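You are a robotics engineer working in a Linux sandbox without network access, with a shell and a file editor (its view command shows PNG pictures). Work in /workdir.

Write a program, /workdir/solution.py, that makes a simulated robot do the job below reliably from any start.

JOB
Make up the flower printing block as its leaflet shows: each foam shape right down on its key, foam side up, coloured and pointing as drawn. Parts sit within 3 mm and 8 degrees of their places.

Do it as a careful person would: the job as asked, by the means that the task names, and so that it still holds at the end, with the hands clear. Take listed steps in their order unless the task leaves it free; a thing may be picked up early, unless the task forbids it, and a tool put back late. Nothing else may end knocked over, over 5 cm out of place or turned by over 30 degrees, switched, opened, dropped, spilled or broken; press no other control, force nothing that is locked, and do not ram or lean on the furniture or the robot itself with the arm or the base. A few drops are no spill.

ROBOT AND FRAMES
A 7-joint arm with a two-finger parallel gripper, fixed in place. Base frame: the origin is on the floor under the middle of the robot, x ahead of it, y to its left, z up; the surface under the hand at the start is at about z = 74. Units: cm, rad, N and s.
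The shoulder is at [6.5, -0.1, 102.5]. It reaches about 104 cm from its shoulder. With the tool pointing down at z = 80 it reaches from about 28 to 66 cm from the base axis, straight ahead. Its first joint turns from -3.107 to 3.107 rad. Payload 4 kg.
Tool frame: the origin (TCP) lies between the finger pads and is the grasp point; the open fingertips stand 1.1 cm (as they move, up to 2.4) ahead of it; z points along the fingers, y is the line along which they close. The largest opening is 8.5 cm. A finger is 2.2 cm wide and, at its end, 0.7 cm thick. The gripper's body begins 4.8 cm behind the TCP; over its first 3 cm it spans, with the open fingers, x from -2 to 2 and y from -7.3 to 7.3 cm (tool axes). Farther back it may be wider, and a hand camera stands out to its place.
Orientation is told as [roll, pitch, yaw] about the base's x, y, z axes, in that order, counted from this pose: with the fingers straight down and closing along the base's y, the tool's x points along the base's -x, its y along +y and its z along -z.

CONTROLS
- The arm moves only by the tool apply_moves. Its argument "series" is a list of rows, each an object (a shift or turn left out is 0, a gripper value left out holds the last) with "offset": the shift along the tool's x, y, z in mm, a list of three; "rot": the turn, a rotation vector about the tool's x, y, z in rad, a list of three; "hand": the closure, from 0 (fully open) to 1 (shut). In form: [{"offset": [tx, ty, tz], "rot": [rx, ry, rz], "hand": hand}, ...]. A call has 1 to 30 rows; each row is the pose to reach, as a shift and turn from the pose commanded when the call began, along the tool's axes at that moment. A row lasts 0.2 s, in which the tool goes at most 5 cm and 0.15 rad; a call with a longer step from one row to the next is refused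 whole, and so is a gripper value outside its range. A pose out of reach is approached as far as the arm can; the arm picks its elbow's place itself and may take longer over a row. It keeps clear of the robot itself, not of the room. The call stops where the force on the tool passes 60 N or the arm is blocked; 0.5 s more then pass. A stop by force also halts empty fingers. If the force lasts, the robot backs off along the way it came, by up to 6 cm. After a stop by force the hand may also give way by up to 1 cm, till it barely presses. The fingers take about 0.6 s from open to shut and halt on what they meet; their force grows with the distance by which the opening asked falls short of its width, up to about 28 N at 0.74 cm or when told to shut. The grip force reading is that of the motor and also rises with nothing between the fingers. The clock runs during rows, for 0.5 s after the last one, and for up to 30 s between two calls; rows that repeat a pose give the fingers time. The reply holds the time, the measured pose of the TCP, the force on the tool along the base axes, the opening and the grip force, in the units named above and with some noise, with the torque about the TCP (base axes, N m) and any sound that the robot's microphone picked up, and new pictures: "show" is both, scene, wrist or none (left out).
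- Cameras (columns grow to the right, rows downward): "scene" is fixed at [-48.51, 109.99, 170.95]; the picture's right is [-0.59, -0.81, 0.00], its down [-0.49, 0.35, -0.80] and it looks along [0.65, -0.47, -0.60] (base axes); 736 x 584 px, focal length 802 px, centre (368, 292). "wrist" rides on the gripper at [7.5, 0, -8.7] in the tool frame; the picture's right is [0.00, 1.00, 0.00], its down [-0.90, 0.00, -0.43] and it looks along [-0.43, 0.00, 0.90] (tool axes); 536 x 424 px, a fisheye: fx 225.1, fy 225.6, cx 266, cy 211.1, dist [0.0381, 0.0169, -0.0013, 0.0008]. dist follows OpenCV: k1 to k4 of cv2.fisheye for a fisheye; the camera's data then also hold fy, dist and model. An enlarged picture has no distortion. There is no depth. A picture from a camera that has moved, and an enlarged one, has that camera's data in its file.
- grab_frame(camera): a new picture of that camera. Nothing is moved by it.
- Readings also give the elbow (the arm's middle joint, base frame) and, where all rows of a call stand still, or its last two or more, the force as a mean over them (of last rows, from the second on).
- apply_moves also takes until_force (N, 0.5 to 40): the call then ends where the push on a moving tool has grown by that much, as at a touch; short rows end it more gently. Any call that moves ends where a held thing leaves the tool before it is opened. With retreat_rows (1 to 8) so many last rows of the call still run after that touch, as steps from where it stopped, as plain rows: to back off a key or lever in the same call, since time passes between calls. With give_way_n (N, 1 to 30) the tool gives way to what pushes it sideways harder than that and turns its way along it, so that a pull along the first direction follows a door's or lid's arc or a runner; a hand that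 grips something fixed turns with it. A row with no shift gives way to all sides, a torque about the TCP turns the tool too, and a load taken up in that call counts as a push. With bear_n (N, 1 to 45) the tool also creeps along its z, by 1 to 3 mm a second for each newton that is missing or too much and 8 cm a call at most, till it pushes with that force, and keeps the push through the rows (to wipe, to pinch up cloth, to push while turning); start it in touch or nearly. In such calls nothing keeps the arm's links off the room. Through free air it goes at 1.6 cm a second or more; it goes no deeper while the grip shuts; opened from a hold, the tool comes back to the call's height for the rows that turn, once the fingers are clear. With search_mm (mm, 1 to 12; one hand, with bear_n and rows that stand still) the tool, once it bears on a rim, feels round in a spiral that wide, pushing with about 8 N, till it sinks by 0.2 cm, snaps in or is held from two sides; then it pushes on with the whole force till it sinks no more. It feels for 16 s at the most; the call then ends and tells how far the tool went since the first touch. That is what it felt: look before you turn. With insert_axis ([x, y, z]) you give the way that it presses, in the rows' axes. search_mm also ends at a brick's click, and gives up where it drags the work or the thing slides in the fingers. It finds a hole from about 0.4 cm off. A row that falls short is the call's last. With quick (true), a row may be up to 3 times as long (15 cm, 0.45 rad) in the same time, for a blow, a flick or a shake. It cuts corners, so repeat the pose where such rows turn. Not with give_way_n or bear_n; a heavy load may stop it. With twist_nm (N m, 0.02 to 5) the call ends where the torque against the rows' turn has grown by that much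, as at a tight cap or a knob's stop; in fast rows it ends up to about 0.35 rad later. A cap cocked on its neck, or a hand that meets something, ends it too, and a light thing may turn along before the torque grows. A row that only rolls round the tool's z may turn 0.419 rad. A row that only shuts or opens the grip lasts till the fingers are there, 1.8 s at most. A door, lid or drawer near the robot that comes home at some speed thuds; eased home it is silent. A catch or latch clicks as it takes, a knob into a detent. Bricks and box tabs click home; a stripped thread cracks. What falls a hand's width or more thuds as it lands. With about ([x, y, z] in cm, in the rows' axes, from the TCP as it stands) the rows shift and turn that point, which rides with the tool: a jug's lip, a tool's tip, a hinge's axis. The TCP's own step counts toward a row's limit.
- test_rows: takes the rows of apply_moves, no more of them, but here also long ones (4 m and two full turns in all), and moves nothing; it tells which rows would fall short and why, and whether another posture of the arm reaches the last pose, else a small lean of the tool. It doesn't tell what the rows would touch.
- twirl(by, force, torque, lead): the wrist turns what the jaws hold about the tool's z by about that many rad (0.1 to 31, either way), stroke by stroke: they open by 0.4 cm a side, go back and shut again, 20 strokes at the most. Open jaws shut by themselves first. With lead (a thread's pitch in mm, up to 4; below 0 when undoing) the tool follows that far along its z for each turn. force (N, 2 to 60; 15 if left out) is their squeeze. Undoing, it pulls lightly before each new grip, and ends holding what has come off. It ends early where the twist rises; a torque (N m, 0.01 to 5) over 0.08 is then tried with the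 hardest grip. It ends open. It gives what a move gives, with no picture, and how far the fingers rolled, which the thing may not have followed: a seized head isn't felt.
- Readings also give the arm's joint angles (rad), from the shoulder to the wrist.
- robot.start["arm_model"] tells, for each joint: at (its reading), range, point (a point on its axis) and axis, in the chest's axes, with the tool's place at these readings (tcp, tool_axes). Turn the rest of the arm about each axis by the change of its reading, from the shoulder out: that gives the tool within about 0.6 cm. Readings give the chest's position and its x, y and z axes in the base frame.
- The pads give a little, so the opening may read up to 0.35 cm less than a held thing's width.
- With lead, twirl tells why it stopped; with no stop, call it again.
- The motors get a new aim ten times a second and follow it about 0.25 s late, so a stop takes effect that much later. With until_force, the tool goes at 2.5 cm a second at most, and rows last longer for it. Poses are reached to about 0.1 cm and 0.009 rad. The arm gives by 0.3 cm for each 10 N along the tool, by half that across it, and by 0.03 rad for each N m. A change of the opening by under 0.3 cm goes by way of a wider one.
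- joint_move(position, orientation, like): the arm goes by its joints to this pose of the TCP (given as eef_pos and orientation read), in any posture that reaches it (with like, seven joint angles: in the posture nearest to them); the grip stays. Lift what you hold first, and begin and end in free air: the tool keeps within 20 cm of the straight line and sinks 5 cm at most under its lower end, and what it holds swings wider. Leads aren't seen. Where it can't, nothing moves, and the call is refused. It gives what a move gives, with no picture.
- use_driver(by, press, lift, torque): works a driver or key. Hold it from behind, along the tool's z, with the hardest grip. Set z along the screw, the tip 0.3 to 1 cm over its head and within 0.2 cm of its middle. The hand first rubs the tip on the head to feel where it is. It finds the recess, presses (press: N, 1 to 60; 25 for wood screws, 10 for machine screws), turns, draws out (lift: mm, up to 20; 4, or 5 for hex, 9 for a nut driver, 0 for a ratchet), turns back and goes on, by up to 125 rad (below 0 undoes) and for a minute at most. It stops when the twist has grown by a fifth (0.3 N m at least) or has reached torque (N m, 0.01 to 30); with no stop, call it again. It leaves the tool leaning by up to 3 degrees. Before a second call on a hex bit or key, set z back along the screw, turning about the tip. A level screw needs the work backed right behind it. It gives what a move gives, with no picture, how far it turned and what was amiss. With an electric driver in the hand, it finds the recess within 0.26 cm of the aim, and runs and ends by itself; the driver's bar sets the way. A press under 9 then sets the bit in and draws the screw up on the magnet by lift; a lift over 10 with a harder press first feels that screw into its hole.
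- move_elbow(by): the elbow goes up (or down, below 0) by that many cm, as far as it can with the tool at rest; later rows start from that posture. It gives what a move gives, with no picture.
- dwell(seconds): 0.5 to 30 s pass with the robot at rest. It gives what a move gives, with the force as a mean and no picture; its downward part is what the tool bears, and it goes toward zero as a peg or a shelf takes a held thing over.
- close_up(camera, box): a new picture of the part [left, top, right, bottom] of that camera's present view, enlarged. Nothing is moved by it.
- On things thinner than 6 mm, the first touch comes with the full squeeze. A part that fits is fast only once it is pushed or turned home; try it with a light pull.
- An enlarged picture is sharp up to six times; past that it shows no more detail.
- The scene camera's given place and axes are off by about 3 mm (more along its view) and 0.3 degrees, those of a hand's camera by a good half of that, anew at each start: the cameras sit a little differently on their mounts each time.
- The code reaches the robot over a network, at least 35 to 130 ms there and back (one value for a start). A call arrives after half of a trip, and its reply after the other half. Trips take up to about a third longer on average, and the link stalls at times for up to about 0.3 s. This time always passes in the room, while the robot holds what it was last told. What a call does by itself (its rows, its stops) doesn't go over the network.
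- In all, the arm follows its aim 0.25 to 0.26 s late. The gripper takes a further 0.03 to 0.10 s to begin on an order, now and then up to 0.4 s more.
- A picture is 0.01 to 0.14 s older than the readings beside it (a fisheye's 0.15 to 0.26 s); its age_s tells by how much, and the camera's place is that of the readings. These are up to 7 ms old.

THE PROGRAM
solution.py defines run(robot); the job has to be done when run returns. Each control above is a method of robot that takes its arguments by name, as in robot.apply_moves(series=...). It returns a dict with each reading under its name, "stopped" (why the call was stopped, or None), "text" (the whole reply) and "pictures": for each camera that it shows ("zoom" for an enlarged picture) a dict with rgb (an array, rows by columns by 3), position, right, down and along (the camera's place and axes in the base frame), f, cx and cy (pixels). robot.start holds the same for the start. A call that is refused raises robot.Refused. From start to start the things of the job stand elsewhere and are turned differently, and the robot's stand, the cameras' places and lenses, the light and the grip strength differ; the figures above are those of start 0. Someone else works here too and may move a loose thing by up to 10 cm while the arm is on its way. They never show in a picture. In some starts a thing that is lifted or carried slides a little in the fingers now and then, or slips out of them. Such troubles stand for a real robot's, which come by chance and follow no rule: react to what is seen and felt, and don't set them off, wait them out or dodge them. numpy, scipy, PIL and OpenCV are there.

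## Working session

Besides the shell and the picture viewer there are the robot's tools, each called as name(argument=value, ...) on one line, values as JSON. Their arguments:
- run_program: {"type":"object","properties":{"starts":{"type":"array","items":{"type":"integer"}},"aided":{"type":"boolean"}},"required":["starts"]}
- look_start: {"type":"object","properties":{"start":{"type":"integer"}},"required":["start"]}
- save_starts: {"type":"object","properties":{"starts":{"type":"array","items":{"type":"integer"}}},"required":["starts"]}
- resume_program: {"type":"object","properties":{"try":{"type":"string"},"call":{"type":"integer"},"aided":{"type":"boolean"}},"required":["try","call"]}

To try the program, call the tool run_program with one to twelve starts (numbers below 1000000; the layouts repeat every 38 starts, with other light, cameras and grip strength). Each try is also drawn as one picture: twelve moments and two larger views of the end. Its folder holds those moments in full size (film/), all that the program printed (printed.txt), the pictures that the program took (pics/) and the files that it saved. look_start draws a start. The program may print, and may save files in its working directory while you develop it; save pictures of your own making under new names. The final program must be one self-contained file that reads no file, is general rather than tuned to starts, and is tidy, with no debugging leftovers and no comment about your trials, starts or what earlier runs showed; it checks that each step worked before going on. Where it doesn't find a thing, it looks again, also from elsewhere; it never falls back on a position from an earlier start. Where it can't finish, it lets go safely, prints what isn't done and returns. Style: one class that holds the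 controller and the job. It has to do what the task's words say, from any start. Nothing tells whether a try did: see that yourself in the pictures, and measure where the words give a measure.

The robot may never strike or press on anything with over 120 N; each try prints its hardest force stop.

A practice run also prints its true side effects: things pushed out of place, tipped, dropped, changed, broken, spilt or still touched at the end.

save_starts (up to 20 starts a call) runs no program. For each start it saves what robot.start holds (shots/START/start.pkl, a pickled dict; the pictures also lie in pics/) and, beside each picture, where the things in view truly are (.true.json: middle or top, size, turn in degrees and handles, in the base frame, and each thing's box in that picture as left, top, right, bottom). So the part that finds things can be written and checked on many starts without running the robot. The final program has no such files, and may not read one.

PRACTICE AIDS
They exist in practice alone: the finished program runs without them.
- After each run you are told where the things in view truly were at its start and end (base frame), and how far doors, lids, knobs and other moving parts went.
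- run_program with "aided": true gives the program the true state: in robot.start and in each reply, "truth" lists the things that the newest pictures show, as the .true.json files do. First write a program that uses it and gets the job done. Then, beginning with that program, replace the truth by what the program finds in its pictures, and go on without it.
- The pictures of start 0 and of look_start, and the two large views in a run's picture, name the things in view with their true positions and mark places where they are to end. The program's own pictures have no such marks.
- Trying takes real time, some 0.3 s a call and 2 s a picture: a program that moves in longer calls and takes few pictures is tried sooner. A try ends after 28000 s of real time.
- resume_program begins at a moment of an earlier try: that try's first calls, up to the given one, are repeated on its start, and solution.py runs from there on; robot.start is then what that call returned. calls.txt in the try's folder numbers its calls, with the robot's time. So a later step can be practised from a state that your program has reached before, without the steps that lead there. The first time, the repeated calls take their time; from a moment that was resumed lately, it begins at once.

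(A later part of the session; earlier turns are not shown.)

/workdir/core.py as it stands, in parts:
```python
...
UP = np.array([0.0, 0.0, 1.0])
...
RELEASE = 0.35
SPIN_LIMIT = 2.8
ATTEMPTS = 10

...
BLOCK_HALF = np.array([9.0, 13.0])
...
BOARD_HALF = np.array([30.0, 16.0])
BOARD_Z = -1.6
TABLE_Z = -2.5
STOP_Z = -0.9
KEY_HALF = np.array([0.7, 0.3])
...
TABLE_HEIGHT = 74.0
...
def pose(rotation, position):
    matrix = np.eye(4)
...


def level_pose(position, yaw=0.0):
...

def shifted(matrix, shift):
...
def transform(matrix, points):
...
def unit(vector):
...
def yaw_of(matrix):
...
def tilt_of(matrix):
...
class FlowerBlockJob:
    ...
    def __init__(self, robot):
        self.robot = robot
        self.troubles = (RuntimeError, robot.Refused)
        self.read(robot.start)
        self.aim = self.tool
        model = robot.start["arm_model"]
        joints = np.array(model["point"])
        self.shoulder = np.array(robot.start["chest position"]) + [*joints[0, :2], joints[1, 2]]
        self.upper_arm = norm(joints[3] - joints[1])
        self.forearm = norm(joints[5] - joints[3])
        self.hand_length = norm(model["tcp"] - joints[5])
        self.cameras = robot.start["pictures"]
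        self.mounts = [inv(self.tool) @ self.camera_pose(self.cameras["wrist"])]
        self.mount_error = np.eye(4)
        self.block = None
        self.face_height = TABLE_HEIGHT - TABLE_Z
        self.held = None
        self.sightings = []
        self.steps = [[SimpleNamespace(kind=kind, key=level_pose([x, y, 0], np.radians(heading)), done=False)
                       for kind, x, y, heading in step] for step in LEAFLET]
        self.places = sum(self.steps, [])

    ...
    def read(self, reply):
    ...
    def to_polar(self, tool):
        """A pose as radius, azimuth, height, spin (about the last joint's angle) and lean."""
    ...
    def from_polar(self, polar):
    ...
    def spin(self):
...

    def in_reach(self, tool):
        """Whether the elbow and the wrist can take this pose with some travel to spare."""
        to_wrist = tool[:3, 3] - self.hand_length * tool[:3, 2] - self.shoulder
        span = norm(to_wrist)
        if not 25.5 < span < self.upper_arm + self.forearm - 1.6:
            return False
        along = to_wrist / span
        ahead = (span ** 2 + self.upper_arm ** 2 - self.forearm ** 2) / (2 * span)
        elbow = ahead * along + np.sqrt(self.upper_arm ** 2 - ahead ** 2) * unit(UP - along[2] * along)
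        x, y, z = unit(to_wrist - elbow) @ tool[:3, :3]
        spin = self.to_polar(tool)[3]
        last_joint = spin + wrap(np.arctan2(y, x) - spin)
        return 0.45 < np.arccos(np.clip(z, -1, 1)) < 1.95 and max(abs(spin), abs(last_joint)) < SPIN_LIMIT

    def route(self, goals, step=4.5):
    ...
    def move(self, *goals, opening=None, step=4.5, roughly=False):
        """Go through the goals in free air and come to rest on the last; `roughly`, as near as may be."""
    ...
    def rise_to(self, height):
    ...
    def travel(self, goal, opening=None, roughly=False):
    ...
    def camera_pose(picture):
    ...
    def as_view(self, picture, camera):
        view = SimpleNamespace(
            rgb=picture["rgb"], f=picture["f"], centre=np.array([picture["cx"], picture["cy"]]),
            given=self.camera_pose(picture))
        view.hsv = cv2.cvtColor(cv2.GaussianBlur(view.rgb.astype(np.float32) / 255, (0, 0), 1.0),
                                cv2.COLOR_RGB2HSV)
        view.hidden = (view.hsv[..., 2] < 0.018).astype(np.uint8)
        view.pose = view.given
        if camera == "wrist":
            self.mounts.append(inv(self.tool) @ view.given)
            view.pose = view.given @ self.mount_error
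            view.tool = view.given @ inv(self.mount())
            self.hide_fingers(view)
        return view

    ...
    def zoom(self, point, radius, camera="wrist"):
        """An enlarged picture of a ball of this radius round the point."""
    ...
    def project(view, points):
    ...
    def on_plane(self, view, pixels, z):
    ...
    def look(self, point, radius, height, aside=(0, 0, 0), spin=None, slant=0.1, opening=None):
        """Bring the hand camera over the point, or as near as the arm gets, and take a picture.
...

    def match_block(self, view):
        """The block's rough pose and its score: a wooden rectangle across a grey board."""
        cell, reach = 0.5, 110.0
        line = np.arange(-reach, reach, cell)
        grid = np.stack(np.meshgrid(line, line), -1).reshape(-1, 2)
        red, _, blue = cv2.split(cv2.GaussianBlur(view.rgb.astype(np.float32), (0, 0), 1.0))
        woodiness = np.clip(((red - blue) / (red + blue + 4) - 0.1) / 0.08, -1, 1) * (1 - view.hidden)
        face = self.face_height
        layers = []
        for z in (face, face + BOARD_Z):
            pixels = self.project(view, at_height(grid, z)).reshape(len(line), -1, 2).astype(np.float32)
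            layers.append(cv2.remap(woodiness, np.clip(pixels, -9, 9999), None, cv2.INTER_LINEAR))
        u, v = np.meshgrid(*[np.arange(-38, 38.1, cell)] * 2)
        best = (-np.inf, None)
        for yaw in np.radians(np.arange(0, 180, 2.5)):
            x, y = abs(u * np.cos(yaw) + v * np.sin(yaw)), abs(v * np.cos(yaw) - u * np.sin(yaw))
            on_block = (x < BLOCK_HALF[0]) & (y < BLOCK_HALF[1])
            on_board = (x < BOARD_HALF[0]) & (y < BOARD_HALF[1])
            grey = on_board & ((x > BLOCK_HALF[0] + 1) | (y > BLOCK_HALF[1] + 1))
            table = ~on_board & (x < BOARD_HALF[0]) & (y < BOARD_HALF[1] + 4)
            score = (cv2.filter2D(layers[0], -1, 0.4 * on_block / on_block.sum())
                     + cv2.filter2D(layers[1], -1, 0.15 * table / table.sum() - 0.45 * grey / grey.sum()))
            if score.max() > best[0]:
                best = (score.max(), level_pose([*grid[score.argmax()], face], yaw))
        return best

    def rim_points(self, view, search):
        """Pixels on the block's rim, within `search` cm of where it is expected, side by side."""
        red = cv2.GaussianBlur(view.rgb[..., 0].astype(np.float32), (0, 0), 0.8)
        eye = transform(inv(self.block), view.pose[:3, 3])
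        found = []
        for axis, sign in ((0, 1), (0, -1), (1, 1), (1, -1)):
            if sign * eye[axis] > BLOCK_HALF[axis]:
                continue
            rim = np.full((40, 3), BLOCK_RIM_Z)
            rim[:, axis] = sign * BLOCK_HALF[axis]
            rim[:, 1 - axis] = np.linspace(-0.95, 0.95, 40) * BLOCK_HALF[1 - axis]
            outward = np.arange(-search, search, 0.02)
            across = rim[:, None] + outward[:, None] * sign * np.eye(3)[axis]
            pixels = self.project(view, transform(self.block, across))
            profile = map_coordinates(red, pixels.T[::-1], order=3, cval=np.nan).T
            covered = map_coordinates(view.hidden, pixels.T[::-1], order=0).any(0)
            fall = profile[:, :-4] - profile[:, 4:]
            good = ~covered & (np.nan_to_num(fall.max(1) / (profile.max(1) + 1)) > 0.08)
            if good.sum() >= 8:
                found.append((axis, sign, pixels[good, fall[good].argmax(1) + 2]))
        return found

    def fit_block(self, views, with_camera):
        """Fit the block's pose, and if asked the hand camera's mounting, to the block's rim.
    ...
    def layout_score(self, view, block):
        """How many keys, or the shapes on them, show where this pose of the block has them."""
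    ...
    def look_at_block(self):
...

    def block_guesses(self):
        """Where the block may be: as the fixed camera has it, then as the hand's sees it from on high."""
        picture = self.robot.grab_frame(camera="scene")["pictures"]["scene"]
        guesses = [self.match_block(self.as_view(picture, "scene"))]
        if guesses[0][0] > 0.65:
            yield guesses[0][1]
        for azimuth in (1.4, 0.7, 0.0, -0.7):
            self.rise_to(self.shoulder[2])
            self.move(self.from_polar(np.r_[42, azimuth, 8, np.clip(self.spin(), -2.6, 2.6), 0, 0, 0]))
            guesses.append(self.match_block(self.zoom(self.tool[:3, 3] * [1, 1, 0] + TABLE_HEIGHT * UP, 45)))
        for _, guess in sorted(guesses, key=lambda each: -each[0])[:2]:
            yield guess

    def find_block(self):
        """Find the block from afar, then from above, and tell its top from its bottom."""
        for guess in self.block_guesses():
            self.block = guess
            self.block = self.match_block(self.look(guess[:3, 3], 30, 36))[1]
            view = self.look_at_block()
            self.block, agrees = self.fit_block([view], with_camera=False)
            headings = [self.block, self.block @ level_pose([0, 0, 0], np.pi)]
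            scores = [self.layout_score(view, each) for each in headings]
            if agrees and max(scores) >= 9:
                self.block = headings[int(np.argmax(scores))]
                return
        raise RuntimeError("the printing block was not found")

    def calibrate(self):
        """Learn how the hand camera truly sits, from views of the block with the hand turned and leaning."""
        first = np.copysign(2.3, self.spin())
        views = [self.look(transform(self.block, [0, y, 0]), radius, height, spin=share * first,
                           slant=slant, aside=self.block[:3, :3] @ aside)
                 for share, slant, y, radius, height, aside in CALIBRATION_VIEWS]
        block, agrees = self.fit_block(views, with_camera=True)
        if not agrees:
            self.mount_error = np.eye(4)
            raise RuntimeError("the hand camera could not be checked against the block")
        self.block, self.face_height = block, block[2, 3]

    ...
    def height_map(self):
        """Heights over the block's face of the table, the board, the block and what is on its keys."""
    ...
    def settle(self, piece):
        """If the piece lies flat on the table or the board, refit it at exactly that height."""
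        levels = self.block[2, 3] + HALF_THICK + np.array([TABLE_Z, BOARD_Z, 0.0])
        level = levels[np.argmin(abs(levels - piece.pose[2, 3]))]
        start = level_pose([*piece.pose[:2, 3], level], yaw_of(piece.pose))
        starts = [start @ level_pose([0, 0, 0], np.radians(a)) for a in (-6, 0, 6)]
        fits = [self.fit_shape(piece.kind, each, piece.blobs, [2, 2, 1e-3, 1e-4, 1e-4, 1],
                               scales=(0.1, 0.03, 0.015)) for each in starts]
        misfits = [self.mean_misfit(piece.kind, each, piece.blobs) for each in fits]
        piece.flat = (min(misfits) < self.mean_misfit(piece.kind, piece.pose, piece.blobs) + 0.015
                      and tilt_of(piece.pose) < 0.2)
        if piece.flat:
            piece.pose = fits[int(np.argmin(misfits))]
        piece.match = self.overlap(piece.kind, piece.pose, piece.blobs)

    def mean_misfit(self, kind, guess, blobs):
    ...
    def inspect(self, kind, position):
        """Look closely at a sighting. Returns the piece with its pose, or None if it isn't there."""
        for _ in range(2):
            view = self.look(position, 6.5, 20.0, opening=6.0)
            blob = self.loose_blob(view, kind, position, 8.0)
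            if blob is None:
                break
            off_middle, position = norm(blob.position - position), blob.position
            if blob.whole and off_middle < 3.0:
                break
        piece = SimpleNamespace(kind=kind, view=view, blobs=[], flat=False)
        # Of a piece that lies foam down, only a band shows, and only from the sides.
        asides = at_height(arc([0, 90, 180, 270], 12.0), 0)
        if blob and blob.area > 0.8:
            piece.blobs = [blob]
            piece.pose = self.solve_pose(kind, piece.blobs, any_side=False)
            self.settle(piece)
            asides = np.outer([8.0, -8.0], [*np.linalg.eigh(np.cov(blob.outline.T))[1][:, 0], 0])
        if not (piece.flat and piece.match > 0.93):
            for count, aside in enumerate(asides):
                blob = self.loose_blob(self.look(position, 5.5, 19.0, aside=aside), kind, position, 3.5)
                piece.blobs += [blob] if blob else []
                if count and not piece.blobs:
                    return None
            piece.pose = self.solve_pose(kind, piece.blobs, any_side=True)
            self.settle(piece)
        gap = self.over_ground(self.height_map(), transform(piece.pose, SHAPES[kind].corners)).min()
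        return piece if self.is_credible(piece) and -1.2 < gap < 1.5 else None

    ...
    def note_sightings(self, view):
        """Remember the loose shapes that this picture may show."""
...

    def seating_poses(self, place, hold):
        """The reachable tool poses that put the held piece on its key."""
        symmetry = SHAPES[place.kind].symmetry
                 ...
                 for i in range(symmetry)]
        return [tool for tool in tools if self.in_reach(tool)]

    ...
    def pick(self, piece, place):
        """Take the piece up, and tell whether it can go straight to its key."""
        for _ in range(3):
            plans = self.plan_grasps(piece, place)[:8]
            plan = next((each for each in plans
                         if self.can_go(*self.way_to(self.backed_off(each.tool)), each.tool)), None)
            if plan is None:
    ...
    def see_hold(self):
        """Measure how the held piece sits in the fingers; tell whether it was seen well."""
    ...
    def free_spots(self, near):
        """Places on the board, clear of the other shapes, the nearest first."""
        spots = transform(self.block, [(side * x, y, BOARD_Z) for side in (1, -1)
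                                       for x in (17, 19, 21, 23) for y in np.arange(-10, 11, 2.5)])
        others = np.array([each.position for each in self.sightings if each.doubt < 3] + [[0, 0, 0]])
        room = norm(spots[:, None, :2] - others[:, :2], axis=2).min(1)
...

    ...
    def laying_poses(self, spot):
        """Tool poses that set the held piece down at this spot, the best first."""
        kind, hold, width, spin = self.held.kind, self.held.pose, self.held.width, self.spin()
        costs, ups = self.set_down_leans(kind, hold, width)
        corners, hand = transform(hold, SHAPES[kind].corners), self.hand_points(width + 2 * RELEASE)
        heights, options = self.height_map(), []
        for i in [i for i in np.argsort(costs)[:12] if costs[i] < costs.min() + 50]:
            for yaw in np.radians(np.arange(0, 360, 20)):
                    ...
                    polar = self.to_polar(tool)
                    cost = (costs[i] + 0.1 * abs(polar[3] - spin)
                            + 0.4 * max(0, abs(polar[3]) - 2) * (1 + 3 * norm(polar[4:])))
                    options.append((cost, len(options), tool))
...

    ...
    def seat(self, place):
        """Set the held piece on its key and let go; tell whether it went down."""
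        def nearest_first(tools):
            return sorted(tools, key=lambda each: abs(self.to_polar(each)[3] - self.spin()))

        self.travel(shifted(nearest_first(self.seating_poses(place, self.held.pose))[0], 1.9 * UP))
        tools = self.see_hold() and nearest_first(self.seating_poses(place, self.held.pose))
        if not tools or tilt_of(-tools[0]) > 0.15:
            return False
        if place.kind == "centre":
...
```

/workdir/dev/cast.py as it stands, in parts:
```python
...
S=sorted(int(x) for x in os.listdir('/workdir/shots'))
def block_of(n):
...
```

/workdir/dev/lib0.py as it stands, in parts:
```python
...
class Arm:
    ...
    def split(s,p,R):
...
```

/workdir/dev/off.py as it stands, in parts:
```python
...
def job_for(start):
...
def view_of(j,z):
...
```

```bash
cd /workdir && python - <<'E'
s=open('/workdir/core.py').read()
def rep(a,b,n=1):
    global s
    assert s.count(a)==n,(s.count(a),a)
    s=s.replace(a,b)
rep("self.troubles = (RuntimeError, robot.Refused)","self.troubles = (RuntimeError, ValueError, cv2.error, robot.Refused)")
rep('''        self.mount_error = np.eye(4)
        self.block = None
''','''        self.mount_error = np.eye(4)
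        self.colour_gains = np.ones(3, np.float32)
        self.block = None
''')
rep('''BOARD_Z = -1.6
''','''BOARD_Z = -1.6
BOARD_TINT = np.array([1.0, 1.0, 1.05])
''')
rep('''        view = SimpleNamespace(
            rgb=picture["rgb"], f=picture["f"], centre=np.array([picture["cx"], picture["cy"]]),
            given=self.camera_pose(picture))
        view.hsv = cv2.cvtColor(cv2.GaussianBlur(view.rgb.astype(np.float32) / 255, (0, 0), 1.0),
                                cv2.COLOR_RGB2HSV)
''','''        view = SimpleNamespace(
            rgb=picture["rgb"].astype(np.float32) * (self.colour_gains if camera == "wrist" else 1),
            f=picture["f"], centre=np.array([picture["cx"], picture["cy"]]), given=self.camera_pose(picture))
        view.hsv = cv2.cvtColor(cv2.GaussianBlur(view.rgb / 255, (0, 0), 1.0), cv2.COLOR_RGB2HSV)
''')
rep("cv2.GaussianBlur(view.rgb[..., 0].astype(np.float32), (0, 0), 0.8)","cv2.GaussianBlur(view.rgb[..., 0], (0, 0), 0.8)")
a=s.index('    def match_block'); b=s.index('    def rim_points')
s=s[:a]+'''    def match_block(self, view):
        """The block's rough pose within the arm's reach, and its score: a wooden rectangle across a
        grey board. Where grey ends and wood begins depends on the camera, so several limits are tried."""
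        cell, face = 0.5, self.face_height
        line = np.arange(-110, 110, cell)
        grid = np.stack(np.meshgrid(line, line), -1)
        within_reach = abs(norm(grid - self.shoulder[:2], axis=2) - 50) < 22
        red, _, blue = cv2.split(cv2.GaussianBlur(view.rgb, (0, 0), 1.0))
        warmth = (red - blue) / (red + blue + 4)
        maps = [self.project(view, np.dstack([grid, np.full(grid.shape[:2], z)])).clip(-9, 9999)
                for z in (face, face + BOARD_Z)]
        u, v = np.meshgrid(*[np.arange(-38, 38.1, cell)] * 2)
        best = (-np.inf, None)
        for limit in (0.03, 0.14, 0.25):
            wood = np.clip((warmth - limit) / 0.08, -1, 1) * (1 - view.hidden)
            upper, lower = (cv2.remap(wood, each.astype(np.float32), None, cv2.INTER_LINEAR) for each in maps)
            for yaw in np.radians(np.arange(0, 180, 2.5)):
                x, y = abs(u * np.cos(yaw) + v * np.sin(yaw)), abs(v * np.cos(yaw) - u * np.sin(yaw))
                block = (x < BLOCK_HALF[0]) & (y < BLOCK_HALF[1])
                board = (x < BOARD_HALF[0]) & (y < BOARD_HALF[1])
                grey = board & ((x > BLOCK_HALF[0] + 1) | (y > BLOCK_HALF[1] + 1))
                table = ~board & (x < BOARD_HALF[0]) & (y < BOARD_HALF[1] + 4)
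                score = within_reach * (
                    cv2.filter2D(upper, -1, 0.4 * block / block.sum())
                    + cv2.filter2D(lower, -1, 0.15 * table / table.sum() - 0.45 * grey / grey.sum()))
                if score.max() > best[0]:
                    best = (score.max(), level_pose([*grid.reshape(-1, 2)[score.argmax()], face], yaw))
        return best

    def balance_colours(self, view):
        """Take the hand camera's colour cast out, by the grey of the board."""
        spots = [(side * x, y, BOARD_Z) for side in (1, -1) for x in range(13, 27) for y in range(-13, 14)]
        pixels = self.project(view, transform(self.block, spots)).T[::-1]
        shown = map_coordinates(view.hidden, pixels, order=0, cval=1) == 0
        if shown.sum() > 50:
            grey = np.median(view.rgb[tuple(pixels[:, shown].astype(int))], axis=0)
            self.colour_gains *= BOARD_TINT * grey[1] / grey

'''+s[b:]
a=s.index('    def block_guesses'); b=s.index('    def calibrate')
s=s[:a]+'''    def block_guesses(self):
        """Where the block may be: as the fixed camera has it, then as the hand's sees it from on high."""
        scene = self.as_view(self.robot.grab_frame(camera="scene")["pictures"]["scene"], "scene")
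        guesses = [self.match_block(scene)]
        if guesses[0][0] > 0.65:
            yield guesses[0][1]
        x, y, _ = self.on_plane(scene, scene.centre, TABLE_HEIGHT)[0] - self.shoulder
        for azimuth in np.arctan2(y, x) + np.array([-0.35, 0.0, 0.35]):
            self.rise_to(self.shoulder[2])
            self.move(self.from_polar(np.r_[40, azimuth, 8, np.clip(self.spin(), -2.6, 2.6), 0, 0, 0]))
            guesses.append(self.match_block(self.zoom(np.r_[self.tool[:2, 3], TABLE_HEIGHT], 45)))
        yield max(guesses, key=lambda each: each[0])[1]

    def find_block(self):
        """Find the block from afar, then from above, and tell its top from its bottom."""
        known = self.block
        for guess in self.block_guesses():
            self.block = guess
            wide = self.look(guess[:3, 3], 30, 36)
            self.block = self.match_block(wide)[1]
            if norm((self.block - guess)[:3, 3]) > 12:
                self.block = guess
            view = self.look_at_block()
            self.block, agrees = self.fit_block([view], with_camera=False)
            headings = [self.block, self.block @ level_pose([0, 0, 0], np.pi)]
            scores = [self.layout_score(view, each) for each in headings]
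            if agrees and max(scores) >= 9:
                self.block = headings[int(np.argmax(scores))]
                self.balance_colours(wide)
                return
        self.block = self.block if known is None else known
        raise RuntimeError("the printing block was not found")

'''+s[b:]

# wrist limit margins
rep('''    def in_reach(self, tool):
        """Whether the elbow and the wrist can take this pose with some travel to spare."""''','''    def in_reach(self, tool, spare=0.25):
        """Whether the arm can take this pose, with this much of the last joint's travel to spare."""''')
rep('''        return 0.45 < np.arccos(np.clip(z, -1, 1)) < 1.95 and max(abs(spin), abs(last_joint)) < SPIN_LIMIT
''','''        bend = np.arccos(np.clip(z, -1, 1))
        return 0.45 < bend < 1.95 and max(abs(spin), abs(last_joint)) < SPIN_LIMIT - spare
''')
rep("SPIN_LIMIT = 2.8\n","SPIN_LIMIT = 3.05\n")
rep('''    def seating_poses(self, place, hold):
        """The reachable tool poses that put the held piece on its key."""''','''    def seating_poses(self, place, hold, spare=0.3):
        """The reachable tool poses that put the held piece on its key."""''')
rep("        return [tool for tool in tools if self.in_reach(tool)]","        return [tool for tool in tools if self.in_reach(tool, spare)]")
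rep('''        def nearest_first(tools):
            return sorted(tools, key=lambda each: abs(self.to_polar(each)[3] - self.spin()))

        self.travel(shifted(nearest_first(self.seating_poses(place, self.held.pose))[0], 1.9 * UP))
        tools = self.see_hold() and nearest_first(self.seating_poses(place, self.held.pose))
        if not tools or tilt_of(-tools[0]) > 0.15:
''','''        def nearest_first(spare):
            return sorted(self.seating_poses(place, self.held.pose, spare),
                          key=lambda each: abs(self.to_polar(each)[3] - self.spin()))

        tools = nearest_first(0.25)
        if tools:
            self.travel(shifted(tools[0], 1.9 * UP))
            tools = self.see_hold() and nearest_first(0.18)
        if not tools or tilt_of(-tools[0]) > 0.15:
''')

# staging
rep('''        """Places on the board, clear of the other shapes, the nearest first."""''','''        """Places on the board, clear of the other shapes and of `near` itself, the nearest first."""''')
rep("for each in self.sightings if each.doubt < 3] + [[0, 0, 0]])","for each in self.sightings if each.doubt < 3] + [near])")
rep('''        """Tool poses that set the held piece down at this spot, the best first."""''','''        """Tool poses that set the held piece down at this spot, the best first.

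        Laid across the arm's direction, it can be taken again with the hand either way round."""''')
rep('''        heights, options = self.height_map(), []
        for i in [''','''        heights, radial, options = self.height_map(), unit((spot - self.shoulder) * [1, 1, 0]), []
        for i in [''')
rep('''                    cost = (costs[i] + 0.1 * abs(polar[3] - spin)
''','''                    lengthwise = abs(radial @ rotation @ hold[:3, 0])
                    cost = (costs[i] + 0.1 * abs(polar[3] - spin) + 2 * max(0, lengthwise - 0.6)
''')
rep('''        piece.flat = (min(misfits) < self.mean_misfit(piece.kind, piece.pose, piece.blobs) + 0.015
                      and tilt_of(piece.pose) < 0.2)
''','''        fits_as_well = min(misfits) < self.mean_misfit(piece.kind, piece.pose, piece.blobs) + 0.015
        at_level = len(piece.blobs) > 2 and abs(piece.pose[2, 3] - level) < 0.25
        piece.flat = tilt_of(piece.pose) < (0.2 if fits_as_well else 0.05 if at_level else 0.0)
''')
rep('''        for _ in range(3):
            for place in places:
''','''        for _ in range(2):
            for place in places:
''')
open('/workdir/core.py','w').write(s)
E
cat > dev/t8.py <<'E'
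import sys,time; sys.path.insert(0,'/workdir/dev')
from cast import *
k=int(sys.argv[1]); R=[]
for n in S[k::2]:
    b=block_of(n)
    if b is None: continue
    j=job_for(n); v=j.as_view(j.cameras['scene'],'scene'); t=time.process_time(); sc,B=j.match_block(v); t=time.process_time()-t
    e=inv(b)@B; dy=(np.degrees(yaw_of(e))+90)%180-90
    x,y,_=j.on_plane(v,v.centre,74)[0]-j.shoulder; bx,by,_=b[:3,3]-j.shoulder
    R.append([n,sc,norm(e[:2,3]),abs(dy),t,np.arctan2(y,x)-np.arctan2(by,bx),np.hypot(bx,by)])
R=np.array(R); print('min',R.min(0).round(2),'max',R.max(0).round(2)); print(R[np.argsort(R[:,1])[:4]].round(2))
E
(OMP_NUM_THREADS=1 python dev/t8.py 0 > /tmp/t0.txt 2>&1 &) ; OMP_NUM_THREADS=1 python dev/t8.py 1; sleep 8; cat /tmp/t0.txt
```

```text
min [ 1.    0.78  0.    0.    2.44 -0.27 41.54] max [133.     0.9    2.77   0.     2.68   0.29  59.28]
[[123.     0.78   0.5    0.     2.48  -0.11  42.06]
 [ 23.     0.79   0.71   0.     2.6    0.09  43.18]
 [  5.     0.8    0.22   0.     2.45  -0.22  54.41]
 [127.     0.8    2.77   0.     2.54  -0.2   59.28]]
min [ 0.    0.8   0.    0.    2.36 -0.28 41.53] max [132.     0.91   1.36   0.     2.65   0.26  58.29]
[[22.    0.8   0.5   0.    2.52  0.07 42.09]
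 [24.    0.8   0.67  0.    2.5  -0.11 53.61]
 [80.    0.81  0.5   0.    2.47 -0.11 48.54]
 [ 6.    0.82  0.92  0.    2.41 -0.07 58.27]]
```

```bash
cd /workdir && python - <<'E'
import sys; sys.path.insert(0,'/workdir/dev')
from cast import *
L=pickle.load(open('/workdir/runs/022_start46/log.pkl','rb')); j=job_for(46); b=block_of(46)
for i in (1,3,4,5,7):
    v=view_of(j,L[i]); sc,B=j.match_block(v); print(i,round(sc,2),(inv(b)@B)[:2,3].round(1),round(np.degrees(yaw_of(B))))
v=view_of(j,L[1]); j.block=b; j.balance_colours(v); print(j.colour_gains,j.colour_gains.dtype)
v=view_of(j,L[1]); j.block=b; j.sightings=[]; j.note_sightings(v); print([(e.kind,transform(inv(b),e.position)[:2].round().tolist(),round(float(e.doubt),1)) for e in j.sightings if e.doubt<2.5])
E
```

```text
1 0.87 [-0.1 -0.2] 135
3 0.76 [-0.4 -0.6] 135
4 0.84 [-0.1 -0.2] 135
5 0.72 [-0.1 -0.2] 135
7 0.86 [-0.1 -0.2] 135
[0.8333333 1.        1.1785715] float32
[('centre', [-26.0, -6.0], 0.1), ('purple petal', [-14.0, 8.0], 0.2), ('purple petal', [5.0, -17.0], 0.3), ('purple petal', [-28.0, -17.0], 0.2), ('pink petal', [26.0, 11.0], 2.1), ('pink petal', [-17.0, 13.0], 0.2), ('pink petal', [-16.0, -19.0], 0.2), ('pot', [13.0, -5.0], 0.2), ('leaf', [29.0, 1.0], 0.3), ('leaf', [23.0, -18.0], 2.1), ('leaf', [-11.0, -19.0], 0.1), ('raindrop', [18.0, 17.0], 0.3), ('raindrop', [-15.0, -10.0], 0.2)]
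```

```bash
cd /workdir && ls && wc -l core.py
```

```text
core.py
dev
lg.py
mk.py
mont.py
pics
runs
shots
solution.py
start0
1422 core.py
```

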